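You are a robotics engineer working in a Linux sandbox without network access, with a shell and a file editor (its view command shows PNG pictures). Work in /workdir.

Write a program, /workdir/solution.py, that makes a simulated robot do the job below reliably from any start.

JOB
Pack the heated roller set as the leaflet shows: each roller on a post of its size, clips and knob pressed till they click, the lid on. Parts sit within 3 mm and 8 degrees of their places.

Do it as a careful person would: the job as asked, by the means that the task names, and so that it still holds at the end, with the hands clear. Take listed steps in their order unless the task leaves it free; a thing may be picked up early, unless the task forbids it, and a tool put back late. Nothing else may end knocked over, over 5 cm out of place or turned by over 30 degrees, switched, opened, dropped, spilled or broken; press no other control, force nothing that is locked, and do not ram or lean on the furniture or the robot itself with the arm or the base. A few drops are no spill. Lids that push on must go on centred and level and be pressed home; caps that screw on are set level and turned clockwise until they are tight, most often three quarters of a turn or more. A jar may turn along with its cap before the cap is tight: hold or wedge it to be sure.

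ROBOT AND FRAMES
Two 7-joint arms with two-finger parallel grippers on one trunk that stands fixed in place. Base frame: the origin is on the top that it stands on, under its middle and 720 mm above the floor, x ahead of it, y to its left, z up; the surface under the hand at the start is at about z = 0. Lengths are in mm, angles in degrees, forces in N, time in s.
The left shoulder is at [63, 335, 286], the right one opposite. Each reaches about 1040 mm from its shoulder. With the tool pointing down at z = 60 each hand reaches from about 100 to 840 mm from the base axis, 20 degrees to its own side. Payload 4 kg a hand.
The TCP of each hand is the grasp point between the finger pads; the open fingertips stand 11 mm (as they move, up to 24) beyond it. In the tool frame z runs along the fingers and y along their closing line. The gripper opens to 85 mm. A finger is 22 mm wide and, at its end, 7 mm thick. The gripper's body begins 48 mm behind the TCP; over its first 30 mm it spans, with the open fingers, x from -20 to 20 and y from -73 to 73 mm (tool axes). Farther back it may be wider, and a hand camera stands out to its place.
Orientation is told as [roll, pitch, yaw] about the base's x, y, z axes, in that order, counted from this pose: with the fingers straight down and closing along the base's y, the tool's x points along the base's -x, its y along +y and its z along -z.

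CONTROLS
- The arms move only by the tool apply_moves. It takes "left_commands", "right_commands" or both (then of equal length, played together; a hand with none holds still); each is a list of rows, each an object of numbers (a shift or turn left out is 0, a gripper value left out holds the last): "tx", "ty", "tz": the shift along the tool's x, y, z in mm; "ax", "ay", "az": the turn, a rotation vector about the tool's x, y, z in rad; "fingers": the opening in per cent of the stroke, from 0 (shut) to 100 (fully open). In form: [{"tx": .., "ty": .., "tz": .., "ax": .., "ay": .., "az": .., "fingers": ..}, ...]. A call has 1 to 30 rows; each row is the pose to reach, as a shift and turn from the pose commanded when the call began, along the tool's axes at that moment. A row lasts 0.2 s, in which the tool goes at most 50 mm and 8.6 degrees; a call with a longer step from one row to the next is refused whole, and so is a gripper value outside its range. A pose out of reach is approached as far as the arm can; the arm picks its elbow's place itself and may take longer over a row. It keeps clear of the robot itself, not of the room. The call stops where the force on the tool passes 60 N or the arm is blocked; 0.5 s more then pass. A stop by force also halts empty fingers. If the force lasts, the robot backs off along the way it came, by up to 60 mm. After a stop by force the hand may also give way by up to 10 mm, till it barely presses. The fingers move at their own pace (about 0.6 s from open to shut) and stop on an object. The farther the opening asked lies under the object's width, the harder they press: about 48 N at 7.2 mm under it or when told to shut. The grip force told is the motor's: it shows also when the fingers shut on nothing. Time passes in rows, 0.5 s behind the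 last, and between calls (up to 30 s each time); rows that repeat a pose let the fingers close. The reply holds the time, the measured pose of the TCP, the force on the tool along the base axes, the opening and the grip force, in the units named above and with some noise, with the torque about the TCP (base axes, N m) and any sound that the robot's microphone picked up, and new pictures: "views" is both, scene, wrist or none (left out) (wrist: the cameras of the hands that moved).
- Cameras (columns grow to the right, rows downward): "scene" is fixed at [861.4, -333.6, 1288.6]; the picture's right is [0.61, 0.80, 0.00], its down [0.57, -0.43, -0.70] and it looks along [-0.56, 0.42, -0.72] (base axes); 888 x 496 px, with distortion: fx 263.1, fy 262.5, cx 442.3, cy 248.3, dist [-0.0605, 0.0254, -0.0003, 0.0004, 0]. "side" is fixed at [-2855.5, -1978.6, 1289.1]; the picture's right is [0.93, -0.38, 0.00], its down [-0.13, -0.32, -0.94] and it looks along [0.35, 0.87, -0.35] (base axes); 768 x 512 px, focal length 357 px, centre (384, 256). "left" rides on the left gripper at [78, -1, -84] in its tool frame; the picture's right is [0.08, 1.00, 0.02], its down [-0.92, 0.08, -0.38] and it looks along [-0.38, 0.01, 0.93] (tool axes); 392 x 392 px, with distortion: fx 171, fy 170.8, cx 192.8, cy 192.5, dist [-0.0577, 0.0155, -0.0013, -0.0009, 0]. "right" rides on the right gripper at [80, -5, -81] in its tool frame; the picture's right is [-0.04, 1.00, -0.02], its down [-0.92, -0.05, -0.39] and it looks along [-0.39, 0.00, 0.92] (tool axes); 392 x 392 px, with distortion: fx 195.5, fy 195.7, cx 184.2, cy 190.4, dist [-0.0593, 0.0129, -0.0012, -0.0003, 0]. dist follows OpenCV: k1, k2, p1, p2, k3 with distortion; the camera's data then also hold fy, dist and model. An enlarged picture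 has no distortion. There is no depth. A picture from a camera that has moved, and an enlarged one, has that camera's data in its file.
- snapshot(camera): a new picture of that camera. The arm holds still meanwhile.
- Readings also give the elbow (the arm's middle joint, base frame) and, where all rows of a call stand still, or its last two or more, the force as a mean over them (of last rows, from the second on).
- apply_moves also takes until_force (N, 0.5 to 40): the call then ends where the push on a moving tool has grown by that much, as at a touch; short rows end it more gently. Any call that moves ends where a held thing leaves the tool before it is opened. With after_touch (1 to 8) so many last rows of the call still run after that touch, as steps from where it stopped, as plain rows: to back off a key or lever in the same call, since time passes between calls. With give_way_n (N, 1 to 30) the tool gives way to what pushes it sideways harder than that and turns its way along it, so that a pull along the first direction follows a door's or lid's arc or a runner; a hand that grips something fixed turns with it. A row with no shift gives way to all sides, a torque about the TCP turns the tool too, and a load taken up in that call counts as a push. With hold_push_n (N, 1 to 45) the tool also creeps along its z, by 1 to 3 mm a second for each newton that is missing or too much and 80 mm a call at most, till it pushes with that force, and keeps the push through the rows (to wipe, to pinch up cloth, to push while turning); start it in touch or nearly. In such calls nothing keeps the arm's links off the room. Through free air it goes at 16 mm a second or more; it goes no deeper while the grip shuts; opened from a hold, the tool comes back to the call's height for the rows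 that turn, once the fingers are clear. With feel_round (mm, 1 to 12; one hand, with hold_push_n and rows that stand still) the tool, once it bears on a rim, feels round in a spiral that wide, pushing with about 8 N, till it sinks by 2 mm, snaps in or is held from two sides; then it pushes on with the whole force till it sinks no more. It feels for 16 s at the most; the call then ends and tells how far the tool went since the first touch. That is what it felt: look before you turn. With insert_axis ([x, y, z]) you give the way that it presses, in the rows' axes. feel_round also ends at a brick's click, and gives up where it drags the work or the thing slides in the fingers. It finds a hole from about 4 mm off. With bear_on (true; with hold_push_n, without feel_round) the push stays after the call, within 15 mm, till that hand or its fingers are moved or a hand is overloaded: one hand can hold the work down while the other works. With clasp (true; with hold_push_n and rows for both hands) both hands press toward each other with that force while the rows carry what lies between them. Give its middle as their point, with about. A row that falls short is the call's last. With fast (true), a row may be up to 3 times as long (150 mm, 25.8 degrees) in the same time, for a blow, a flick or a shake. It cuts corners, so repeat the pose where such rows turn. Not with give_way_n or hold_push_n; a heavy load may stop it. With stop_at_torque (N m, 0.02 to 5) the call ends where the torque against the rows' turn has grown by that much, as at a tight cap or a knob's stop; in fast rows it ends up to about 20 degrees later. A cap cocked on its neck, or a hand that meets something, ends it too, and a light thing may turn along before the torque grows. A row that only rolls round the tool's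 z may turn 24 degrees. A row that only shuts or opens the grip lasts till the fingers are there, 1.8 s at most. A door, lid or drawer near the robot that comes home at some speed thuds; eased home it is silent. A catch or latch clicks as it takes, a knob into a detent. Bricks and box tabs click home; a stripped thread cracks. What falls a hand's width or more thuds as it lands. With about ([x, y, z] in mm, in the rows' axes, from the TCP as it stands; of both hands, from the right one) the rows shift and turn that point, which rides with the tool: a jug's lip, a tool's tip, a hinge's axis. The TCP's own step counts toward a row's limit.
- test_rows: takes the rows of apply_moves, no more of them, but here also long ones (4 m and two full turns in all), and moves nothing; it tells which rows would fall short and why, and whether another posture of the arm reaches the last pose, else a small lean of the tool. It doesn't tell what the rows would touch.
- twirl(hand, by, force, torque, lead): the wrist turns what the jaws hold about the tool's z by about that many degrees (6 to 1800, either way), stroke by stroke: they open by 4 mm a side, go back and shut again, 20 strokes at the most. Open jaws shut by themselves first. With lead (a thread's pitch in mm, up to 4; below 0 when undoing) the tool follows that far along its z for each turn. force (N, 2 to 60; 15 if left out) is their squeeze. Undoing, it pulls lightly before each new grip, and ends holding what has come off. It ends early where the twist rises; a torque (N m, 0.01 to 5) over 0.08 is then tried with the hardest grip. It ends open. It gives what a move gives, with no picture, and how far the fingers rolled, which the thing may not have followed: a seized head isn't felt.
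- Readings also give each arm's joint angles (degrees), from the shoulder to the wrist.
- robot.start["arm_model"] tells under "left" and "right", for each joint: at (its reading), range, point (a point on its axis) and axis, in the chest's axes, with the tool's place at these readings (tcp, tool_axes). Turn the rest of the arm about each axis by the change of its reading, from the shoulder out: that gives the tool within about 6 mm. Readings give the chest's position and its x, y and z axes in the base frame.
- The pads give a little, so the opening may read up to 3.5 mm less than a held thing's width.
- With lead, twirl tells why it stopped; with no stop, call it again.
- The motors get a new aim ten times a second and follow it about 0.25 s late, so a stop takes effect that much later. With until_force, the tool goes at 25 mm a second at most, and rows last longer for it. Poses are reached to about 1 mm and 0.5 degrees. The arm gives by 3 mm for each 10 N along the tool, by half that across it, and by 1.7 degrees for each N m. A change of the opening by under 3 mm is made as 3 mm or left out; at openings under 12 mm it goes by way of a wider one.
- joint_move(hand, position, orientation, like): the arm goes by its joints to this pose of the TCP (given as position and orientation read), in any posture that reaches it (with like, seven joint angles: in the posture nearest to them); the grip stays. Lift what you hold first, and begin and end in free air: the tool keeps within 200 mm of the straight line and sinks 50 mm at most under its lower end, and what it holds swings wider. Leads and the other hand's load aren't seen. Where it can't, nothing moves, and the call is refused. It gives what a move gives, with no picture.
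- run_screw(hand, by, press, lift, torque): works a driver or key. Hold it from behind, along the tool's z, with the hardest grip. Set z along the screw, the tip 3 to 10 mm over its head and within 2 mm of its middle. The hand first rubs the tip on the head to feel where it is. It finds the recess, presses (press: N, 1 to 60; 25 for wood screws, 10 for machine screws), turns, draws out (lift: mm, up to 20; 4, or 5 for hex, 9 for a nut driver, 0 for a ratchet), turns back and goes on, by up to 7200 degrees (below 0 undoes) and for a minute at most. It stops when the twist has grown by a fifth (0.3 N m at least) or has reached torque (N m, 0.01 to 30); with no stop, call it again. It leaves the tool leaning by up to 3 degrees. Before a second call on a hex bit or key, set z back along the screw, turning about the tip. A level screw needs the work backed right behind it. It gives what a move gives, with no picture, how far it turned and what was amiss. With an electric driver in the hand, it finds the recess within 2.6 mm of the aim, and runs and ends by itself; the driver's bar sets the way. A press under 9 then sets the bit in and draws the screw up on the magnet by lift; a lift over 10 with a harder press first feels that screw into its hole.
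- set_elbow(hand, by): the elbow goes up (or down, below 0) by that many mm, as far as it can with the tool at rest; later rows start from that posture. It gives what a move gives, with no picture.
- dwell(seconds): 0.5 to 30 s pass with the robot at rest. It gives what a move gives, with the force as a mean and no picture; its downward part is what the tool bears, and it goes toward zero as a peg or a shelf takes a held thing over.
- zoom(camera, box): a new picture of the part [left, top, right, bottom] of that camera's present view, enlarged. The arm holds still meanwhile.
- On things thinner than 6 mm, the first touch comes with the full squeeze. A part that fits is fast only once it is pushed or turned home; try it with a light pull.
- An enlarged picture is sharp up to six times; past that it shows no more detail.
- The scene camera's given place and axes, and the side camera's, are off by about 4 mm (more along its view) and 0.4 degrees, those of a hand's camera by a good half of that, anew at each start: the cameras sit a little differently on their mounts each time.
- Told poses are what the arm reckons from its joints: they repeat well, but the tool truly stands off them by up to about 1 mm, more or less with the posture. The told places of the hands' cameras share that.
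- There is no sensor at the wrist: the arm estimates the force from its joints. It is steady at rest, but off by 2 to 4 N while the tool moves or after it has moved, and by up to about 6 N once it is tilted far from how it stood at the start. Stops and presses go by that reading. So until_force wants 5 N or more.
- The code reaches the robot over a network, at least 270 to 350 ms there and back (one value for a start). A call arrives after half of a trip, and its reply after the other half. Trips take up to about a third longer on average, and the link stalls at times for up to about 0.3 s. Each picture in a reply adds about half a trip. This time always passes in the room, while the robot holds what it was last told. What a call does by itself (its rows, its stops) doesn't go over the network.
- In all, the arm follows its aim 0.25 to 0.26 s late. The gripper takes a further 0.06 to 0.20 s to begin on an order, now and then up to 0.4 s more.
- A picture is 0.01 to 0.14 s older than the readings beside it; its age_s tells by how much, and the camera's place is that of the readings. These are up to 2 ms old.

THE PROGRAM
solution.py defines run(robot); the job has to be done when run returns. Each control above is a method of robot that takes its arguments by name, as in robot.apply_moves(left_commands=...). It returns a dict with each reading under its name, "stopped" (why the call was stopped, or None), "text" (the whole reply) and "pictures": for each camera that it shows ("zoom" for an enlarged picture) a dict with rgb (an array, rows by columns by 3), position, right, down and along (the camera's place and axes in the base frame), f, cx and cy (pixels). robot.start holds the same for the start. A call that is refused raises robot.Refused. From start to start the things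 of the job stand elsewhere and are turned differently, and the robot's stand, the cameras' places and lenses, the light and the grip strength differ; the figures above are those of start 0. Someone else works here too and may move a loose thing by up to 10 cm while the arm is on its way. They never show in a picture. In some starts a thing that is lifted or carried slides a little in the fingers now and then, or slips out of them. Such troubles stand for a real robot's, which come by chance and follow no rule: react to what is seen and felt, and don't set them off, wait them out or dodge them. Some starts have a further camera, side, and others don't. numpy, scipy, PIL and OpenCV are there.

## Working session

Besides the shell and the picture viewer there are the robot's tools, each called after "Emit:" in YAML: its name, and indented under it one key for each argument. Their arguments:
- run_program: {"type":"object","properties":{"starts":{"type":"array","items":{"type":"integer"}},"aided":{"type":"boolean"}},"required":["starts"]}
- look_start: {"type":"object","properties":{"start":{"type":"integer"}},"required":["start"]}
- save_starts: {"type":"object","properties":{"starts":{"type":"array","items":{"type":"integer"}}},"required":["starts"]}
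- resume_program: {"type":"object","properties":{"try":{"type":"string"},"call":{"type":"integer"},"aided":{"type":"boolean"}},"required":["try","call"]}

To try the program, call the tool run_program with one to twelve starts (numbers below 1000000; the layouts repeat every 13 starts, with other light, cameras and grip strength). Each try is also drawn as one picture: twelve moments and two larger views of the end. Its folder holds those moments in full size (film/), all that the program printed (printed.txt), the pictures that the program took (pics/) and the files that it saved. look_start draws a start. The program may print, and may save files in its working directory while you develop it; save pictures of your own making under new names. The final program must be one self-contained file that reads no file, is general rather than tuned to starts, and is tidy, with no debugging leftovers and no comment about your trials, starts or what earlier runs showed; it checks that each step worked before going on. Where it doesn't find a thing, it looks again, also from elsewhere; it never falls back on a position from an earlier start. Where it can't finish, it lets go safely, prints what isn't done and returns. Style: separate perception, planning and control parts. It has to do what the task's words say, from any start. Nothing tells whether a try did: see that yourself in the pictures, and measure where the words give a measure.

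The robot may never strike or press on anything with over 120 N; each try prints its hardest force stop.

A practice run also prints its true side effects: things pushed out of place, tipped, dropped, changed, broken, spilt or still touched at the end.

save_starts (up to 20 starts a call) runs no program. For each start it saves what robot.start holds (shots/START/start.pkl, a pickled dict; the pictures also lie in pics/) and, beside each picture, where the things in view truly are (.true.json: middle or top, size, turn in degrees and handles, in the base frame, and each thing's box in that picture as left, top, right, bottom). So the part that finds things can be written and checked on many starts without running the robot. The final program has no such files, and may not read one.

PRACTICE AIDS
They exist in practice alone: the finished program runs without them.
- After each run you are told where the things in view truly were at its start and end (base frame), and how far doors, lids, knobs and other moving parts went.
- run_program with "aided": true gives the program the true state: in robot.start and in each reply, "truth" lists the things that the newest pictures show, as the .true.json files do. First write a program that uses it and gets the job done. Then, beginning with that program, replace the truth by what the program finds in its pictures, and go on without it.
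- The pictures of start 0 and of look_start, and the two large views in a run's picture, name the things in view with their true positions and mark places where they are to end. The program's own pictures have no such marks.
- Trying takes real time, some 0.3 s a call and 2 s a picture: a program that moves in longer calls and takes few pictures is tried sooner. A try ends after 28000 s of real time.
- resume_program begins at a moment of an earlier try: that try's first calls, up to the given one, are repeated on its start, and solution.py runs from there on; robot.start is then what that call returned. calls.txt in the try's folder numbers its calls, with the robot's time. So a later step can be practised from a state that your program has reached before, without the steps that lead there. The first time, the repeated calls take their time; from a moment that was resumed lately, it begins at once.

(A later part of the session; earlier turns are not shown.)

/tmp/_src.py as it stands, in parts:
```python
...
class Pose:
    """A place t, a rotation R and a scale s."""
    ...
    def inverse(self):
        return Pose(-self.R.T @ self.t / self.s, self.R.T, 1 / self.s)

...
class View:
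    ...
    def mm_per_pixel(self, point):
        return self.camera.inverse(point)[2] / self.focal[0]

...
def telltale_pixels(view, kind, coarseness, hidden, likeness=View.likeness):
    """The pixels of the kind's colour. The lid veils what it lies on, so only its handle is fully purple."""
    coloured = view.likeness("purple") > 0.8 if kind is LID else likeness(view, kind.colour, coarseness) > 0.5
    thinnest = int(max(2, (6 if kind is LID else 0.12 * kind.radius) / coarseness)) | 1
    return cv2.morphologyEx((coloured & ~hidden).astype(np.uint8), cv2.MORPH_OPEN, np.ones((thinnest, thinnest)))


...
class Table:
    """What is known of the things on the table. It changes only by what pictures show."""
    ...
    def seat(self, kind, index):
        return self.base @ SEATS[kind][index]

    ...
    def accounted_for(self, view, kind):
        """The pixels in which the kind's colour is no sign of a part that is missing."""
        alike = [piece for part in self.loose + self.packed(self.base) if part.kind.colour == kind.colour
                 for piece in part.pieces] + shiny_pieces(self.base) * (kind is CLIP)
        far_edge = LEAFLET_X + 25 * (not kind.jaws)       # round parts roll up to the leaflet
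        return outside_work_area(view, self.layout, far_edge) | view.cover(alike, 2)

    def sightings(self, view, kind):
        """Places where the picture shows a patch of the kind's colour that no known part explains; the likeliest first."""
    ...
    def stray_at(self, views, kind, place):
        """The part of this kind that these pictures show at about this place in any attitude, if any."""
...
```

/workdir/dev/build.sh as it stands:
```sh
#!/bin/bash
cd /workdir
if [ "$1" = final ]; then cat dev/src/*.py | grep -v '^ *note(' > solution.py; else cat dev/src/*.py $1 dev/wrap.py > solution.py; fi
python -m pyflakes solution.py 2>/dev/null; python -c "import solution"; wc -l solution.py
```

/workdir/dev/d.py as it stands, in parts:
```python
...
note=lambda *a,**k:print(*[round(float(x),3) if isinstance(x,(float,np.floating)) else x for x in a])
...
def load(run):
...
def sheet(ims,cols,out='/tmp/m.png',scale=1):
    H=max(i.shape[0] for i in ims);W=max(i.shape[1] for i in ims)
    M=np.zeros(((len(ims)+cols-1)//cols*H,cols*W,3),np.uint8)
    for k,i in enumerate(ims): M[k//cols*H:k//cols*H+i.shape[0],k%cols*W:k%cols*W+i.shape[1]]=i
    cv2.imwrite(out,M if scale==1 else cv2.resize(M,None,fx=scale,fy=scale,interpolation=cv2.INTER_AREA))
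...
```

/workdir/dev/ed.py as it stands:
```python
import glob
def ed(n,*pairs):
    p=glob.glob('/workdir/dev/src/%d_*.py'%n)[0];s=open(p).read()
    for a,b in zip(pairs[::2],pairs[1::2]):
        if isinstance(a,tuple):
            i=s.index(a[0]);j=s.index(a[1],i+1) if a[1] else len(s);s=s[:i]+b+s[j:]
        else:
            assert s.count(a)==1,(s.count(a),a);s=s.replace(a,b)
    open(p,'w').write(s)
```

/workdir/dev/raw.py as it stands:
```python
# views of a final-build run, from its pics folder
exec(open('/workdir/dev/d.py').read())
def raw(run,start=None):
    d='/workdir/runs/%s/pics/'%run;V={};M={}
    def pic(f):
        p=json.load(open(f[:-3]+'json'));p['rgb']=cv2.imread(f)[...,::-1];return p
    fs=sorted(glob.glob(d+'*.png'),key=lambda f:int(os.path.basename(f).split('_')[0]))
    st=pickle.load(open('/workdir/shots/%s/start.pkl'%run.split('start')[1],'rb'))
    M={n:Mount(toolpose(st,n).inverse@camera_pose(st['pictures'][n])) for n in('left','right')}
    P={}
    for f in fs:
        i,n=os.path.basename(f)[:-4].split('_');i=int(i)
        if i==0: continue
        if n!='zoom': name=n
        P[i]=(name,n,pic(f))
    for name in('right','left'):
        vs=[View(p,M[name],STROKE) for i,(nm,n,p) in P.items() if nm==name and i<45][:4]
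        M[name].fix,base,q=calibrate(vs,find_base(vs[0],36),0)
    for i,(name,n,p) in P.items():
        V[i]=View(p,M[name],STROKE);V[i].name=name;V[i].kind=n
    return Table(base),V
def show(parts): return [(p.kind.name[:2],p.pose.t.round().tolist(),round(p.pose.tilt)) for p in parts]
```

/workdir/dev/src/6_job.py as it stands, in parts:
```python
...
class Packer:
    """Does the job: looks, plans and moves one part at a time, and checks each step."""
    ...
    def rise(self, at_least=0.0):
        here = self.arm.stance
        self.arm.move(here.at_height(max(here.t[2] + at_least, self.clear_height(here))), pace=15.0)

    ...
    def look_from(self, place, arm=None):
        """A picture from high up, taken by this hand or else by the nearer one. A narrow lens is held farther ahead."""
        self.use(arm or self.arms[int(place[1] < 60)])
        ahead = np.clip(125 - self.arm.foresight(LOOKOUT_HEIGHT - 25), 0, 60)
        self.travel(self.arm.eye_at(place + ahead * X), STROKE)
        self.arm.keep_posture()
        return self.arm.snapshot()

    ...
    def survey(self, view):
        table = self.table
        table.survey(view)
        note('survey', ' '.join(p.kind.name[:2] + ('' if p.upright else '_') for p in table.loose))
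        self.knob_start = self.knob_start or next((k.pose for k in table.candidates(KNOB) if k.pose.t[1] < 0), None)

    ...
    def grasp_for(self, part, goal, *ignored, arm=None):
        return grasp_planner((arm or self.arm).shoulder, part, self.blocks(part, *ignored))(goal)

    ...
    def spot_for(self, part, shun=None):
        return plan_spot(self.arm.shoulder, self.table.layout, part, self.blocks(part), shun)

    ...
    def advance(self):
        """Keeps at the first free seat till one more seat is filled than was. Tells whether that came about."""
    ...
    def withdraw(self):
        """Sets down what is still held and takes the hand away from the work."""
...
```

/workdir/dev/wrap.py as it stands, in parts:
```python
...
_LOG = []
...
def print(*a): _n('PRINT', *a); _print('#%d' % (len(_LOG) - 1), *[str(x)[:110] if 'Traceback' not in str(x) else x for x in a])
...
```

```bash
cd /workdir/dev; cat > t20.py <<'E'
exec(open('raw.py').read())
T,V=raw('039_start3906');T.filled=[(JUMBO,i) for i in range(3)]
print(T.base.t,T.layout.inverse((471,216,33)))
for j in (1043,1045,1063,1082): print(j,T.sightings(V[j],JUMBO))
pl=T.sightings(V[1045],JUMBO)[0];ims=[]
for js in ((1047,1049,1051),(1057,1059,1061),(1065,1067,1070)):
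    for j in js:
        v=V[j];m=telltale_pixels(v,JUMBO,v.mm_per_pixel(pl),T.accounted_for(v,JUMBO));im=v.rgb[...,::-1].astype(np.uint8).copy()
        cv2.drawContours(im,cv2.findContours(m,0,1)[0],-1,(0,255,0),1);ims.append(im);print(j,v.camera.t)
    p=T.stray_at([V[j] for j in js],JUMBO,pl);print(p and show([p]))
sheet(ims,5,scale=0.7)
E
python t20.py
```

```text
[299.16 147.58  42.58] [171.53  69.2   -9.58]
1043 [array([459.45, 216.44,  42.58]), array([376.11,  31.14,  42.58])]
1045 [array([460.94, 218.09,  42.58]), array([359.55, 147.65,  42.58]), array([378.52,  56.94,  42.58])]
1063 [array([462.72, 222.35,  42.58]), array([377.21,  67.2 ,  42.58])]
1082 [array([359.27, 147.  ,  42.58]), array([460.21, 212.26,  42.58])]
1047 [469.36 218.16 231.63]
1049 [444.66 138.56 231.93]
1051 [444.56 298.46 231.93]
stray jumbo roller [461.47 221.29  19.67] [ 0.16 -0.18  0.97] 0.848
None
1057 [342.76 227.57 231.33]
1059 [309.35 148.76 232.04]
1061 [427.55 147.87 231.24]
None
1065 [385.45  66.77 231.34]
1067 [360.55 -12.53 232.14]
1070 [361.26 148.06 231.53]
None
```

View /tmp/m.png

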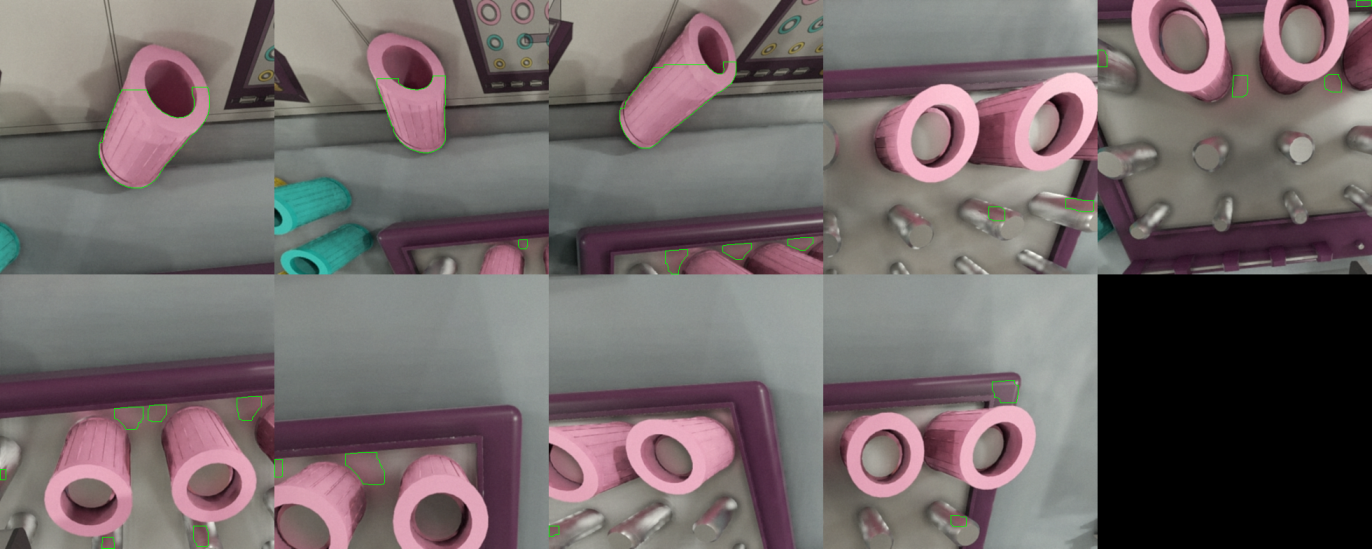

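```bash
cd /workdir/dev; PYTHONPATH=. python - <<'E'
from ed import ed
ed(3,'''    def accounted_for(self, view, kind):
        """The pixels in which the kind's colour is no sign of a part that is missing."""
''','''    def accounted_for(self, view, kind, onto_leaflet=25):
        """The pixels in which the kind's colour is no sign of a missing part. A round one may show against the leaflet."""
''','''        far_edge = LEAFLET_X + 25 * (not kind.jaws)       # round parts roll up to the leaflet
''','''        far_edge = LEAFLET_X + onto_leaflet * (not kind.jaws)
''','self.accounted_for(view, kind)) for view in views]','self.accounted_for(view, kind, 100)) for view in views]')
E
cat >> t20.py <<'E'
p=T.stray_at([V[j] for j in (1047,1049,1051)],JUMBO,pl)
class R: start=pickle.load(open('/workdir/shots/3906/start.pkl','rb'));Refused=KeyError
P=Packer(R);P.arm=P.arms[0];P.table=T;print(P.grasp_for(p,T.seat(JUMBO,3)))
E
python t20.py | tail -8; cat exp3.py; cat wrap.py; grep -n "snapshot" ../runs/039_start3906/calls.txt | sed -n 5,22p | tr '\n' ' '
```

```text
1061 [427.55 147.87 231.24]
None
1065 [385.45  66.77 231.34]
1067 [360.55 -12.53 232.14]
1070 [361.26 148.06 231.53]
None
stray jumbo roller [470.61 214.65  33.02] [ 0.47 -0.38  0.8 ] 1.157
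None


# ---- practice only: lets parts go in mid-carry, to exercise the recovery ----
import random as _random
_DROP = {JUMBO: 0.25, LARGE: 0.25, SMALL: 0.25, CLIP: 0.5, KNOB: 1.0, LID: 1.0}
_SEED = 3
_carry = Packer.carry_over
def _dropping(self, stance, *via):
    if not hasattr(self, 'rng'):
        self.rng, self.tried = _random.Random(int(abs(self.table.layout.t[:2] / 3).round() @ (1, 1000)) + _SEED), set()
    key = (self.held.kind, len(self.table.filled))
    drop = key not in self.tried and self.rng.random() < _DROP[self.held.kind]
    self.tried.add(key)
    if not drop: return _carry(self, stance, *via)
    arm, real = self.arm, self.arm.robot
    class Once:
        def apply_moves(s, **kw):
            rows = kw[arm.name + '_commands']
            k = self.rng.randint(3, len(rows) - 1)
            rows = rows[:k + 2]
            for r in rows[k:]: r['fingers'] = min(100, 100 * (arm.gap + 5) / STROKE)
            note('DROP', key[0].name, 'row', k, 'of', len(kw[arm.name + '_commands']))
            arm.robot = real
            arm.reply = real.apply_moves(**{arm.name + '_commands': rows})
            arm.aim = arm.pose
            raise Setback('DROP row %d' % k)
    arm.robot = Once()
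    try: _carry(self, stance, *via)
    finally: arm.robot = real
Packer.carry_over = _dropping
SPARE_TRIES = 12


# ---- development wrapper ----
import pickle as _pk, traceback as _tb, time as _time
np.set_printoptions(precision=2, suppress=True, linewidth=200)
_LOG = []
_NOTES = []
_print = print
def _n(*a): _NOTES.append(' '.join(map(str, a)))
def print(*a): _n('PRINT', *a); _print('#%d' % (len(_LOG) - 1), *[str(x)[:110] if 'Traceback' not in str(x) else x for x in a])
def note(*a, mount=None, truth=None):
    a = list(a)
    if mount: _LOG[0][1][mount.name] = (mount.mount.fix.t, mount.mount.fix.R)
    if truth is not None and _LOG[-1][2].get('truth'):
        T = [t for t in _LOG[-1][2]['truth'] if 'centre' in t]
        d = [truth.pose.t - t['centre'] - 34.5 * Z * ('lid' in t['name']) for t in T]
        j = int(np.argmin(np.linalg.norm(d, axis=1)))
        if np.linalg.norm(d[j]) < 25: a += ['| vs truth', d[j], T[j].get('yaw'), T[j].get('tilt')]
    _n('#%d' % (len(_LOG) - 1), *[round(float(x), 3) if isinstance(x, (float, np.floating)) else x for x in a])
class _Proxy:
    def __init__(s, r): s.r = r; s.start = r.start; s.Refused = r.Refused; _LOG.append(('start', {}, _pack(r.start)))
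    def __getattr__(s, n):
        def f(**kw):
            try: a = getattr(s.r, n)(**kw)
            except s.r.Refused as e:
                _LOG.append((n, kw, {'refused': str(e)})); print('REFUSED', n, e); raise
            _LOG.append((n, kw, _pack(a)))
            ex = [l for l in a['text'].split('\n') if not l.startswith(('stops so far', 'left_', 'right_', 'chest', 'clock', 'left joints', 'right joints', 'taken')) and 'times; it has' not in l]
            if ex: _n('   #%d %.0fs' % (len(_LOG) - 1, a.get('clock', 0)), ' | '.join(ex)[:420])
            return a
        return f
def _pack(a):
    a = dict(a)
    a['pictures'] = {k: {**p, 'rgb': cv2.imencode('.png', p['rgb'])[1]} for k, p in a.get('pictures', {}).items() if k not in ('scene', 'side')}
    return a
_run = run
def run(robot):
    try: _run(_Proxy(robot))
    except Exception: print(_tb.format_exc())
    open('notes.txt', 'w').write('\n'.join(_NOTES) + '\n')
    _pk.dump(_LOG, open('log.pkl', 'wb'))
25:25 71.3 s snapshot 43:43 103.7 s snapshot 61:61 135.8 s snapshot 72:72 156.5 s snapshot 74:74 158.9 s snapshot 93:93 190.5 s snapshot 106:106 215.3 s snapshot 109:109 225.1 s snapshot 111:111 232.2 s snapshot 115:115 240.3 s snapshot 117:117 244.7 s snapshot 138:138 285.0 s snapshot 142:142 295.4 s snapshot 145:145 304.3 s snapshot 147:147 311.4 s snapshot 150:150 318.7 s snapshot 152:152 323.6 s snapshot 157:157 338.1 s snapshot 
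```

```bash
cd /workdir/dev; cat > t21.py <<'E'
exec(open('raw.py').read())
T,V=raw('039_start3906');T.filled=[(JUMBO,i) for i in range(3)]
pl=T.sightings(V[1045],JUMBO)[0]
p=T.stray_at([V[j] for j in (1047,1049,1051)],JUMBO,pl)
class R: start=pickle.load(open('/workdir/shots/3906/start.pkl','rb'));Refused=KeyError
P=Packer(R);P.table=T;T.survey(V[1063])
x,_,z=T.layout.inverse(p.corners).T;print('foot',max(x-LEAFLET_SLOPE*(z+BODY_HEIGHT)),z.min())
for arm in P.arms:
    P.arm=arm;s=P.spot_for(p);print(s and (s.t,s.tilt,P.grasp_for(p,s)))
fix={v.name:((v.told.inverse@v.camera).t.tolist(),(v.told.inverse@v.camera).R.tolist()) for v in V.values()}
open('exp_r.py','w').write(f'''

SPARE_TRIES = 5
def run(robot):
    packer = Packer(robot)
    for arm in packer.arms: arm.mount.fix = Pose(*map(np.array, {fix}[arm.name]))
    for arm in packer.arms: note('mount', mount=arm)
    packer.arm = packer.arms[0]
    packer.table = Table(Pose(np.array({T.base.t.tolist()}), np.array({T.base.R.tolist()})))
    packer.table.filled = [(JUMBO, i) for i in range(3)]
    _LOG[0][2]['state'] = (packer.table.base.t, packer.table.base.R, [(k.name, i) for k, i in packer.table.filled])
    _search = packer.search
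    packer.search = lambda kind, thoroughly: _search(kind, True)
    packer.rise(20)
    for xy in LOOKOUTS[1::-1]: packer.survey(packer.look_from(packer.table.base((*xy, 290))))
    print('result', packer.advance())
    packer.withdraw()
''')
E
python t21.py; ./build.sh dev/exp_r.py; sed -n '118,138p' ../runs/039_start3906/calls.txt | tr '\n' ' '
```

```text
stray jumbo roller [470.61 214.65  33.02] [ 0.47 -0.38  0.8 ] 1.157
foot 181.34862029946328 -44.95182338500674
(array([418.17, -72.96,  36.98]), np.float64(0.0), Grasp(stance=Stance(t=array([459.2 , 223.9 ,  51.29]), head=np.float64(-39.05267628125191), lean=-8), width=np.float64(37.99378829253982), merit=np.float64(4.364366441817456)))
(array([418.17, -72.96,  36.98]), np.float64(0.0), Grasp(stance=Stance(t=array([459.74, 223.47,  51.17]), head=np.float64(140.9473237187481), lean=0), width=np.float64(37.99378829253982), merit=np.float64(4.817643794261393)))
2204 solution.py
118 251.3 s apply_moves 119 253.7 s apply_moves 120 254.0 s zoom 121 255.8 s apply_moves 122 256.1 s zoom 123 258.8 s apply_moves 124 259.2 s zoom 125 260.9 s apply_moves 126 264.3 s apply_moves 127 265.5 s apply_moves 128 270.6 s apply_moves 129 271.0 s zoom 130 271.6 s zoom 131 273.5 s apply_moves 132 273.9 s zoom 133 278.7 s apply_moves 134 280.4 s apply_moves 135 281.9 s apply_moves 136 282.2 s zoom 137 284.7 s apply_moves 138 285.0 s snapshot 
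```

Emit:
resume_program:
  try: "039_start3906"
  call: 138
  aided: true

```text
start 3906: the program ran to its end; ended at 407 s after 57 calls; force stops 0; side effects: none; picture: runs/041_start3906/film.png
truly, at the start (base frame, mm): jumbo heated roller middle [257.0, 428.0, 36.0], turned 161.0 degrees; jumbo heated roller middle [315.0, 327.0, 36.0], turned 3.0 degrees; jumbo heated roller middle [354.0, 433.0, 36.0], turned -140.0 degrees; jumbo heated roller middle [415.0, 426.0, 36.0], turned 108.0 degrees; large heated roller middle [234.0, 312.0, 36.0], turned 159.0 degrees; large heated roller middle [310.0, 421.0, 36.0], turned -128.0 degrees; large heated roller middle [370.0, 323.0, 36.0], turned -59.0 degrees; large heated roller middle [413.0, 323.0, 36.0], turned -136.0 degrees; small heated roller middle [236.0, 360.0, 36.0], turned 51.0 degrees; small heated roller middle [290.0, 368.0, 36.0], turned 88.0 degrees; small heated roller middle [348.0, 364.0, 36.0], turned 125.0 degrees; small heated roller middle [420.0, 366.0, 36.0], turned 137.0 degrees; roller set lid middle [370.0, -249.0, 51.0], turned 90.0 degrees; butterfly clip middle [240.0, -145.0, 22.0], turned 85.0 degrees; butterfly clip middle [256.0, -200.0, 27.0], turned -90.0 degrees; butterfly clip middle [237.0, -238.0, 22.0], turned -86.0 degrees
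truly, at the end (base frame, mm): jumbo heated roller middle [344.0, 175.0, 72.0], turned 117.0 degrees; jumbo heated roller middle [344.0, 63.0, 72.0], turned 4.0 degrees; jumbo heated roller middle [345.0, 232.0, 72.0], turned -16.0 degrees; jumbo heated roller middle [345.0, 119.0, 72.0], turned 82.0 degrees; large heated roller middle [234.0, 312.0, 36.0], turned 159.0 degrees; large heated roller middle [310.0, 421.0, 36.0], turned -128.0 degrees; large heated roller middle [370.0, 323.0, 36.0], turned -59.0 degrees; large heated roller middle [413.0, 323.0, 36.0], turned -136.0 degrees; small heated roller middle [236.0, 360.0, 36.0], turned 51.0 degrees; small heated roller middle [290.0, 368.0, 36.0], turned 88.0 degrees; small heated roller middle [348.0, 364.0, 36.0], turned 125.0 degrees; small heated roller middle [420.0, 366.0, 36.0], turned 137.0 degrees; roller set lid middle [370.0, -249.0, 51.0], turned 90.0 degrees; butterfly clip middle [240.0, -145.0, 22.0], turned 85.0 degrees; butterfly clip middle [256.0, -200.0, 27.0], turned -90.0 degrees; butterfly clip middle [237.0, -238.0, 22.0], turned -86.0 degrees
#54 result True
```

```bash
cd /workdir/dev; cp -r src src_bak8; sed -i 's/^_SEED = 3/_SEED = 4/; s/^SPARE_TRIES = 12/SPARE_TRIES = 11/' exp3.py; ./build.sh dev/exp3.py
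```

```text
2218 solution.py
```

Emit:
run_program:
  starts: [3901,3903,3906,3908,3909,3910]
  aided: true

```text
start 3901: the program ran to its end; ended at 1312 s after 581 calls; force stops 0; side effects: none; picture: runs/042_start3901/film.png
truly, at the start (base frame, mm): jumbo heated roller middle [238.0, 438.0, 37.0], turned 168.0 degrees; jumbo heated roller middle [286.0, 331.0, 37.0], turned 121.0 degrees; jumbo heated roller middle [366.0, 429.0, 37.0], turned 161.0 degrees; jumbo heated roller middle [426.0, 436.0, 37.0], turned -50.0 degrees; large heated roller middle [235.0, 339.0, 37.0], turned -76.0 degrees; large heated roller middle [306.0, 440.0, 37.0], turned -121.0 degrees; large heated roller middle [356.0, 317.0, 37.0], turned -107.0 degrees; large heated roller middle [400.0, 331.0, 37.0], turned 155.0 degrees; small heated roller middle [247.0, 386.0, 37.0], turned -8.0 degrees; small heated roller middle [317.0, 384.0, 37.0], turned -74.0 degrees; small heated roller middle [381.0, 388.0, 37.0], turned -84.0 degrees; small heated roller middle [432.0, 384.0, 37.0], turned 53.0 degrees; roller set lid middle [372.0, -250.0, 52.0], turned 90.0 degrees; butterfly clip middle [255.0, -153.0, 28.0], turned -90.0 degrees; butterfly clip middle [255.0, -202.0, 28.0], turned -90.0 degrees; butterfly clip middle [255.0, -250.0, 28.0], turned -90.0 degrees
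truly, at the end (base frame, mm): jumbo heated roller middle [340.0, 182.0, 73.0], turned 88.0 degrees; jumbo heated roller middle [340.0, 125.0, 73.0], turned 80.0 degrees; jumbo heated roller middle [341.0, 69.0, 73.0], turned -179.0 degrees; jumbo heated roller middle [339.0, 237.0, 73.0], turned 91.0 degrees; large heated roller middle [289.0, 237.0, 73.0], turned -96.0 degrees; large heated roller middle [290.0, 180.0, 73.0], turned -75.0 degrees; large heated roller middle [291.0, 124.0, 73.0], turned -127.0 degrees; large heated roller middle [290.0, 69.0, 73.0], turned 156.0 degrees; small heated roller middle [245.0, 180.0, 73.0], turned -9.0 degrees; small heated roller middle [246.0, 237.0, 73.0], turned -59.0 degrees; small heated roller middle [246.0, 69.0, 73.0], turned -83.0 degrees; small heated roller middle [246.0, 125.0, 73.0], turned 114.0 degrees; roller set lid middle [372.0, -250.0, 52.0], turned 90.0 degrees; butterfly clip middle [214.0, 147.0, 58.0], turned 144.0 degrees; butterfly clip middle [255.0, -202.0, 28.0], turned -90.0 degrees; butterfly clip middle [255.0, -250.0, 28.0], turned -90.0 degrees
#52 Setback with the jumbo roller: DROP row 9
#187 Setback with the large roller: DROP row 8
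#240 Setback with the large roller: DROP row 11
#299 Setback with the small roller: DROP row 4
#353 Setback with the small roller: DROP row 3
#428 Setback with the clip: DROP row 18
#441 Setback with the clip: the right hand fell short of its aim
#455 Setback with the clip: the right hand fell short of its aim
#468 Setback with the clip: the right hand fell short of its aim
#481 Setback with the clip: the right hand fell short of its aim
#494 Setback with the clip: the right hand fell short of its aim
#508 Setback with the clip: the right hand fell short of its aim
#521 Setback with the clip: the right hand fell short of its aim
#534 Setback with the clip: the right hand fell short of its aim
#547 Setback with the clip: the right hand fell short of its aim
#562 Setback with the clip: the right hand fell short of its aim
#575 Setback with the clip: the right hand fell short of its aim
#581 Not packed: clip, clip, clip, clip, knob, lid

start 3903: the program ran to its end; ended at 1682 s after 773 calls; force stops 0; side effects: none; picture: runs/042_start3903/film.png
truly, at the start (base frame, mm): jumbo heated roller middle [215.0, 437.0, 32.0], turned 56.0 degrees; jumbo heated roller middle [285.0, 362.0, 32.0], turned -69.0 degrees; jumbo heated roller middle [342.0, 457.0, 32.0], turned 170.0 degrees; jumbo heated roller middle [391.0, 470.0, 32.0], turned -12.0 degrees; large heated roller middle [210.0, 354.0, 32.0], turned 26.0 degrees; large heated roller middle [259.0, 467.0, 32.0], turned -5.0 degrees; large heated roller middle [359.0, 350.0, 32.0], turned 91.0 degrees; large heated roller middle [401.0, 352.0, 32.0], turned 116.0 degrees; small heated roller middle [227.0, 391.0, 32.0], turned 178.0 degrees; small heated roller middle [267.0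, 416.0, 32.0], turned -147.0 degrees; small heated roller middle [322.0, 417.0, 32.0], turned -85.0 degrees; small heated roller middle [409.0, 408.0, 32.0], turned 154.0 degrees; roller set lid middle [435.0, -200.0, 47.0], turned 98.0 degrees; butterfly clip middle [309.0, -130.0, 23.0], turned -83.0 degrees; butterfly clip middle [315.0, -178.0, 23.0], turned 97.0 degrees; butterfly clip middle [321.0, -226.0, 23.0], turned -83.0 degrees
truly, at the end (base frame, mm): jumbo heated roller middle [344.0, 269.0, 68.0], turned -34.0 degrees; jumbo heated roller middle [351.0, 213.0, 68.0], turned -98.0 degrees; jumbo heated roller middle [358.0, 158.0, 68.0], turned 121.0 degrees; jumbo heated roller middle [366.0, 102.0, 68.0], turned -12.0 degrees; large heated roller middle [295.0, 262.0, 68.0], turned -34.0 degrees; large heated roller middle [302.0, 207.0, 68.0], turned -13.0 degrees; large heated roller middle [309.0, 151.0, 68.0], turned 68.0 degrees; large heated roller middle [315.0, 96.0, 68.0], turned 106.0 degrees; small heated roller middle [258.0, 200.0, 68.0], turned 177.0 degrees; small heated roller middle [265.0, 146.0, 68.0], turned -149.0 degrees; small heated roller middle [272.0, 89.0, 68.0], turned -84.0 degrees; small heated roller middle [251.0, 256.0, 68.0], turned 53.0 degrees; roller set lid middle [311.0, 179.0, 83.0], turned 98.0 degrees; butterfly clip middle [195.0, 263.0, 60.0], turned -83.0 degrees; butterfly clip middle [207.0, 175.0, 60.0], turned 97.0 degrees; butterfly clip middle [212.0, 131.0, 60.0], turned 97.0 degrees
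#108 Setback with the large roller: DROP row 3
#214 Setback with the small roller: DROP row 11
#255 Setback with the small roller: DROP row 15
#289 Setback with the small roller: DROP row 11
#308 Setback with the large roller: the fingers did not get hold of the small roller
#401 Setback with the small roller: the small roller is not where it seemed to be
#414 Setback with the small roller: the small roller is not where it seemed to be
#452 Setback with the small roller: no loose small roller is to be seen
#467 Setback with the small roller: the small roller is not where it seemed to be
#564 Setback with the clip: DROP row 13
#621 Setback with the clip: the clip has moved
#695 Setback with the knob: DROP row 21
#741 Setback with the lid: DROP row 10
#773 The set is packed; 5 clicks were heard.

start 3906: the program ran to its end; ended at 1860 s after 868 calls; force stops 0; side effects: none; picture: runs/042_start3906/film.png
truly, at the start (base frame, mm): jumbo heated roller middle [257.0, 428.0, 36.0], turned 161.0 degrees; jumbo heated roller middle [315.0, 327.0, 36.0], turned 3.0 degrees; jumbo heated roller middle [354.0, 433.0, 36.0], turned -140.0 degrees; jumbo heated roller middle [415.0, 426.0, 36.0], turned 108.0 degrees; large heated roller middle [234.0, 312.0, 36.0], turned 159.0 degrees; large heated roller middle [310.0, 421.0, 36.0], turned -128.0 degrees; large heated roller middle [370.0, 323.0, 36.0], turned -59.0 degrees; large heated roller middle [413.0, 323.0, 36.0], turned -136.0 degrees; small heated roller middle [236.0, 360.0, 36.0], turned 51.0 degrees; small heated roller middle [290.0, 368.0, 36.0], turned 88.0 degrees; small heated roller middle [348.0, 364.0, 36.0], turned 125.0 degrees; small heated roller middle [420.0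, 366.0, 36.0], turned 137.0 degrees; roller set lid middle [370.0, -249.0, 51.0], turned 90.0 degrees; butterfly clip middle [240.0, -145.0, 22.0], turned 85.0 degrees; butterfly clip middle [256.0, -200.0, 27.0], turned -90.0 degrees; butterfly clip middle [237.0, -238.0, 22.0], turned -86.0 degrees
truly, at the end (base frame, mm): jumbo heated roller middle [345.0, 176.0, 72.0], turned -172.0 degrees; jumbo heated roller middle [345.0, 232.0, 72.0], turned 81.0 degrees; jumbo heated roller middle [345.0, 119.0, 72.0], turned -110.0 degrees; jumbo heated roller middle [345.0, 63.0, 72.0], turned 106.0 degrees; large heated roller middle [295.0, 176.0, 72.0], turned -158.0 degrees; large heated roller middle [295.0, 233.0, 72.0], turned 21.0 degrees; large heated roller middle [295.0, 64.0, 72.0], turned -59.0 degrees; large heated roller middle [295.0, 120.0, 72.0], turned -156.0 degrees; small heated roller middle [251.0, 177.0, 72.0], turned -22.0 degrees; small heated roller middle [250.0, 121.0, 72.0], turned 90.0 degrees; small heated roller middle [251.0, 232.0, 72.0], turned 112.0 degrees; small heated roller middle [250.0, 64.0, 72.0], turned 137.0 degrees; roller set lid middle [300.0, 149.0, 87.0], turned 90.0 degrees; butterfly clip middle [197.0, 247.0, 64.0], turned 90.0 degrees; butterfly clip middle [197.0, 158.0, 64.0], turned -91.0 degrees; butterfly clip middle [196.0, 113.0, 64.0], turned -91.0 degrees
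#33 Setback with the jumbo roller: DROP row 10
#163 Setback with the large roller: DROP row 11
#238 Setback with the large roller: DROP row 28
#329 Setback with the small roller: DROP row 12
#412 Setback with the small roller: the fingers met something beside the small roller
#425 Setback with the small roller: the small roller is not where it seemed to be
#467 Setback with the small roller: no loose small roller is to be seen
#523 Setback with the clip: DROP row 4
#592 Setback with the clip: DROP row 15
#630 Setback with the clip: DROP row 14
#691 Setback with the knob: DROP row 8
#706 Setback with the knob: the knob is not where it seemed to be
#727 Setback with the knob: DROP row 3
#835 Setback with the lid: DROP row 8
#868 The set is packed; 5 clicks were heard.

start 3908: the program ran to its end; ended at 758 s after 324 calls; force stops 0; side effects: none; picture: runs/042_start3908/film.png
truly, at the start (base frame, mm): jumbo heated roller middle [239.0, 468.0, 33.0], turned -47.0 degrees; jumbo heated roller middle [328.0, 373.0, 33.0], turned 123.0 degrees; jumbo heated roller middle [369.0, 496.0, 33.0], turned -26.0 degrees; jumbo heated roller middle [430.0, 499.0, 33.0], turned -11.0 degrees; large heated roller middle [259.0, 367.0, 33.0], turned -126.0 degrees; large heated roller middle [311.0, 481.0, 33.0], turned -39.0 degrees; large heated roller middle [374.0, 400.0, 33.0], turned -119.0 degrees; large heated roller middle [470.0, 380.0, 33.0], turned -123.0 degrees; small heated roller middle [281.0, 414.0, 33.0], turned 17.0 degrees; small heated roller middle [311.0, 438.0, 33.0], turned -87.0 degrees; small heated roller middle [371.0, 443.0, 33.0], turned 46.0 degrees; small heated roller middle [427.0, 444.0, 33.0], turned -71.0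 degrees; roller set lid middle [490.0, -176.0, 48.0], turned 98.0 degrees; butterfly clip middle [349.0, -102.0, 19.0], turned 112.0 degrees; butterfly clip middle [361.0, -148.0, 19.0], turned 98.0 degrees; butterfly clip middle [376.0, -192.0, 24.0], turned -82.0 degrees
truly, at the end (base frame, mm): jumbo heated roller middle [393.0, 296.0, 69.0], turned -77.0 degrees; jumbo heated roller middle [400.0, 241.0, 69.0], turned 140.0 degrees; jumbo heated roller middle [409.0, 186.0, 69.0], turned -36.0 degrees; jumbo heated roller middle [417.0, 130.0, 69.0], turned -11.0 degrees; large heated roller middle [259.0, 367.0, 33.0], turned -126.0 degrees; large heated roller middle [311.0, 481.0, 33.0], turned -39.0 degrees; large heated roller middle [374.0, 400.0, 33.0], turned -119.0 degrees; large heated roller middle [386.0, 140.0, 69.0], turned -101.0 degrees; small heated roller middle [281.0, 414.0, 33.0], turned 17.0 degrees; small heated roller middle [311.0, 438.0, 33.0], turned -87.0 degrees; small heated roller middle [371.0, 443.0, 33.0], turned 46.0 degrees; small heated roller middle [427.0, 444.0, 33.0], turned -71.0 degrees; roller set lid middle [490.0, -176.0, 48.0], turned 98.0 degrees; butterfly clip middle [349.0, -102.0, 19.0], turned 112.0 degrees; butterfly clip middle [361.0, -148.0, 19.0], turned 98.0 degrees; butterfly clip middle [376.0, -192.0, 24.0], turned -82.0 degrees
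#47 Setback with the jumbo roller: the jumbo roller has moved
#119 Setback with the large roller: DROP row 16
#150 Setback with the large roller: the jumbo roller is not where it seemed to be
#165 Setback with the jumbo roller: the fingers met something beside the large roller
#182 Setback with the jumbo roller: the fingers met something beside the large roller
#200 Setback with the jumbo roller: the fingers met something beside the large roller
#217 Setback with the jumbo roller: the fingers met something beside the large roller
#235 Setback with the jumbo roller: the fingers met something beside the large roller
#252 Setback with the jumbo roller: the fingers met something beside the large roller
#269 Setback with the jumbo roller: the fingers met something beside the large roller
#286 Setback with the jumbo roller: the fingers met something beside the large roller
#304 Setback with the jumbo roller: the fingers met something beside the large roller
#321 Setback with the jumbo roller: the fingers met something beside the large roller
#324 Not packed: jumbo roller, large roller, large roller, large roller, large roller, small roller, small roller,

start 3909: the program ran to its end; ended at 1761 s after 775 calls; force stops 0; side effects: none; picture: runs/042_start3909/film.png
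truly, at the start (base frame, mm): jumbo heated roller middle [350.0, 384.0, 35.0], turned -68.0 degrees; jumbo heated roller middle [386.0, 295.0, 35.0], turned -62.0 degrees; jumbo heated roller middle [454.0, 389.0, 35.0], turned -138.0 degrees; jumbo heated roller middle [505.0, 397.0, 35.0], turned -150.0 degrees; large heated roller middle [327.0, 308.0, 35.0], turned 98.0 degrees; large heated roller middle [398.0, 383.0, 35.0], turned 40.0 degrees; large heated roller middle [441.0, 285.0, 35.0], turned 128.0 degrees; large heated roller middle [530.0, 285.0, 35.0], turned -49.0 degrees; small heated roller middle [359.0, 343.0, 35.0], turned 77.0 degrees; small heated roller middle [415.0, 337.0, 35.0], turned 49.0 degrees; small heated roller middle [459.0, 347.0, 35.0], turned -178.0 degrees; small heated roller middle [504.0, 343.0, 35.0], turned -161.0 degrees; roller set lid middle [442.0, -264.0, 51.0], turned 87.0 degrees; butterfly clip middle [323.0, -164.0, 22.0], turned 75.0 degrees; butterfly clip middle [314.0, -213.0, 22.0], turned 99.0 degrees; butterfly clip middle [331.0, -258.0, 26.0], turned 86.0 degrees
truly, at the end (base frame, mm): jumbo heated roller middle [434.0, 94.0, 71.0], turned 9.0 degrees; jumbo heated roller middle [431.0, 40.0, 71.0], turned -68.0 degrees; jumbo heated roller middle [440.0, 207.0, 71.0], turned -75.0 degrees; jumbo heated roller middle [438.0, 151.0, 71.0], turned 163.0 degrees; large heated roller middle [381.0, 42.0, 71.0], turned 99.0 degrees; large heated roller middle [384.0, 98.0, 71.0], turned 51.0 degrees; large heated roller middle [390.0, 210.0, 71.0], turned 87.0 degrees; large heated roller middle [388.0, 154.0, 71.0], turned -78.0 degrees; small heated roller middle [346.0, 212.0, 71.0], turned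 115.0 degrees; small heated roller middle [344.0, 156.0, 71.0], turned 49.0 degrees; small heated roller middle [341.0, 100.0, 71.0], turned -176.0 degrees; small heated roller middle [337.0, 44.0, 71.0], turned -159.0 degrees; roller set lid middle [391.0, 125.0, 87.0], turned 87.0 degrees; butterfly clip middle [293.0, 229.0, 64.0], turned 87.0 degrees; butterfly clip middle [291.0, 184.0, 64.0], turned 87.0 degrees; butterfly clip middle [287.0, 96.0, 64.0], turned 89.0 degrees
#33 Setback with the jumbo roller: DROP row 12
#46 Setback with the jumbo roller: the fingers met something beside the jumbo roller
#79 Setback with the jumbo roller: DROP row 3
#321 Setback with the small roller: DROP row 3
#418 Setback with the clip: DROP row 25
#488 Setback with the clip: DROP row 8
#611 Setback with the knob: DROP row 7
#631 Setback with the knob: DROP row 3
#695 Setback with the lid: DROP row 14
#721 Setback with the lid: the fingers met something beside the lid
#775 The set is packed; 5 clicks were heard.

start 3910: the program ran to its end; ended at 2494 s after 1103 calls; force stops 0; side effects: none; picture: runs/042_start3910/film.png
truly, at the start (base frame, mm): jumbo heated roller middle [260.0, 423.0, 39.0], turned 88.0 degrees; jumbo heated roller middle [312.0, 329.0, 39.0], turned -154.0 degrees; jumbo heated roller middle [381.0, 429.0, 39.0], turned 140.0 degrees; jumbo heated roller middle [444.0, 408.0, 39.0], turned 77.0 degrees; large heated roller middle [234.0, 318.0, 39.0], turned -10.0 degrees; large heated roller middle [323.0, 433.0, 39.0], turned -107.0 degrees; large heated roller middle [375.0, 311.0, 39.0], turned 71.0 degrees; large heated roller middle [446.0, 299.0, 39.0], turned 83.0 degrees; small heated roller middle [264.0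, 358.0, 39.0], turned -38.0 degrees; small heated roller middle [325.0, 378.0, 39.0], turned -11.0 degrees; small heated roller middle [391.0, 365.0, 39.0], turned -8.0 degrees; small heated roller middle [428.0, 363.0, 39.0], turned 31.0 degrees; roller set lid middle [377.0, -255.0, 55.0], turned 87.0 degrees; butterfly clip middle [262.0, -157.0, 31.0], turned -90.0 degrees; butterfly clip middle [261.0, -205.0, 31.0], turned -90.0 degrees; butterfly clip middle [261.0, -254.0, 31.0], turned -90.0 degrees
truly, at the end (base frame, mm): jumbo heated roller middle [350.0, 174.0, 75.0], turned -119.0 degrees; jumbo heated roller middle [350.0, 231.0, 75.0], turned -47.0 degrees; jumbo heated roller middle [350.0, 63.0, 75.0], turned 134.0 degrees; jumbo heated roller middle [351.0, 118.0, 75.0], turned 66.0 degrees; large heated roller middle [301.0, 176.0, 75.0], turned -11.0 degrees; large heated roller middle [300.0, 62.0, 75.0], turned -112.0 degrees; large heated roller middle [300.0, 118.0, 75.0], turned 47.0 degrees; large heated roller middle [301.0, 230.0, 75.0], turned 42.0 degrees; small heated roller middle [256.0, 175.0, 75.0], turned -37.0 degrees; small heated roller middle [257.0, 231.0, 75.0], turned -104.0 degrees; small heated roller middle [255.0, 63.0, 75.0], turned -9.0 degrees; small heated roller middle [256.0, 119.0, 75.0], turned 105.0 degrees; roller set lid middle [305.0, 147.0, 91.0], turned -90.0 degrees; butterfly clip middle [203.0, 246.0, 68.0], turned -90.0 degrees; butterfly clip middle [202.0, 113.0, 68.0], turned -90.0 degrees; butterfly clip middle [203.0, 201.0, 68.0], turned -90.0 degrees
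#51 Setback with the jumbo roller: DROP row 12
#111 Setback with the jumbo roller: DROP row 3
#268 Setback with the large roller: DROP row 9
#307 Setback with the large roller: DROP row 18
#380 Setback with the small roller: DROP row 10
#414 Setback with the small roller: DROP row 17
#476 Setback with the small roller: DROP row 7
#571 Setback with the clip: DROP row 3
#609 Setback with the clip: DROP row 23
#636 Setback with the clip: the fingers did not get hold of the clip
#682 Setback with the clip: no loose clip is to be seen
#785 Setback with the clip: DROP row 18
#896 Setback with the knob: DROP row 10
#913 Setback with the knob: there is no room to move the knob
#929 Setback with the knob: there is no room to move the knob
#949 Setback with the knob: DROP row 7
#972 Setback with the knob: the knob cannot be set down as it is held
#1062 Setback with the lid: DROP row 21
#1103 The set is packed; 5 clicks were heard.
```

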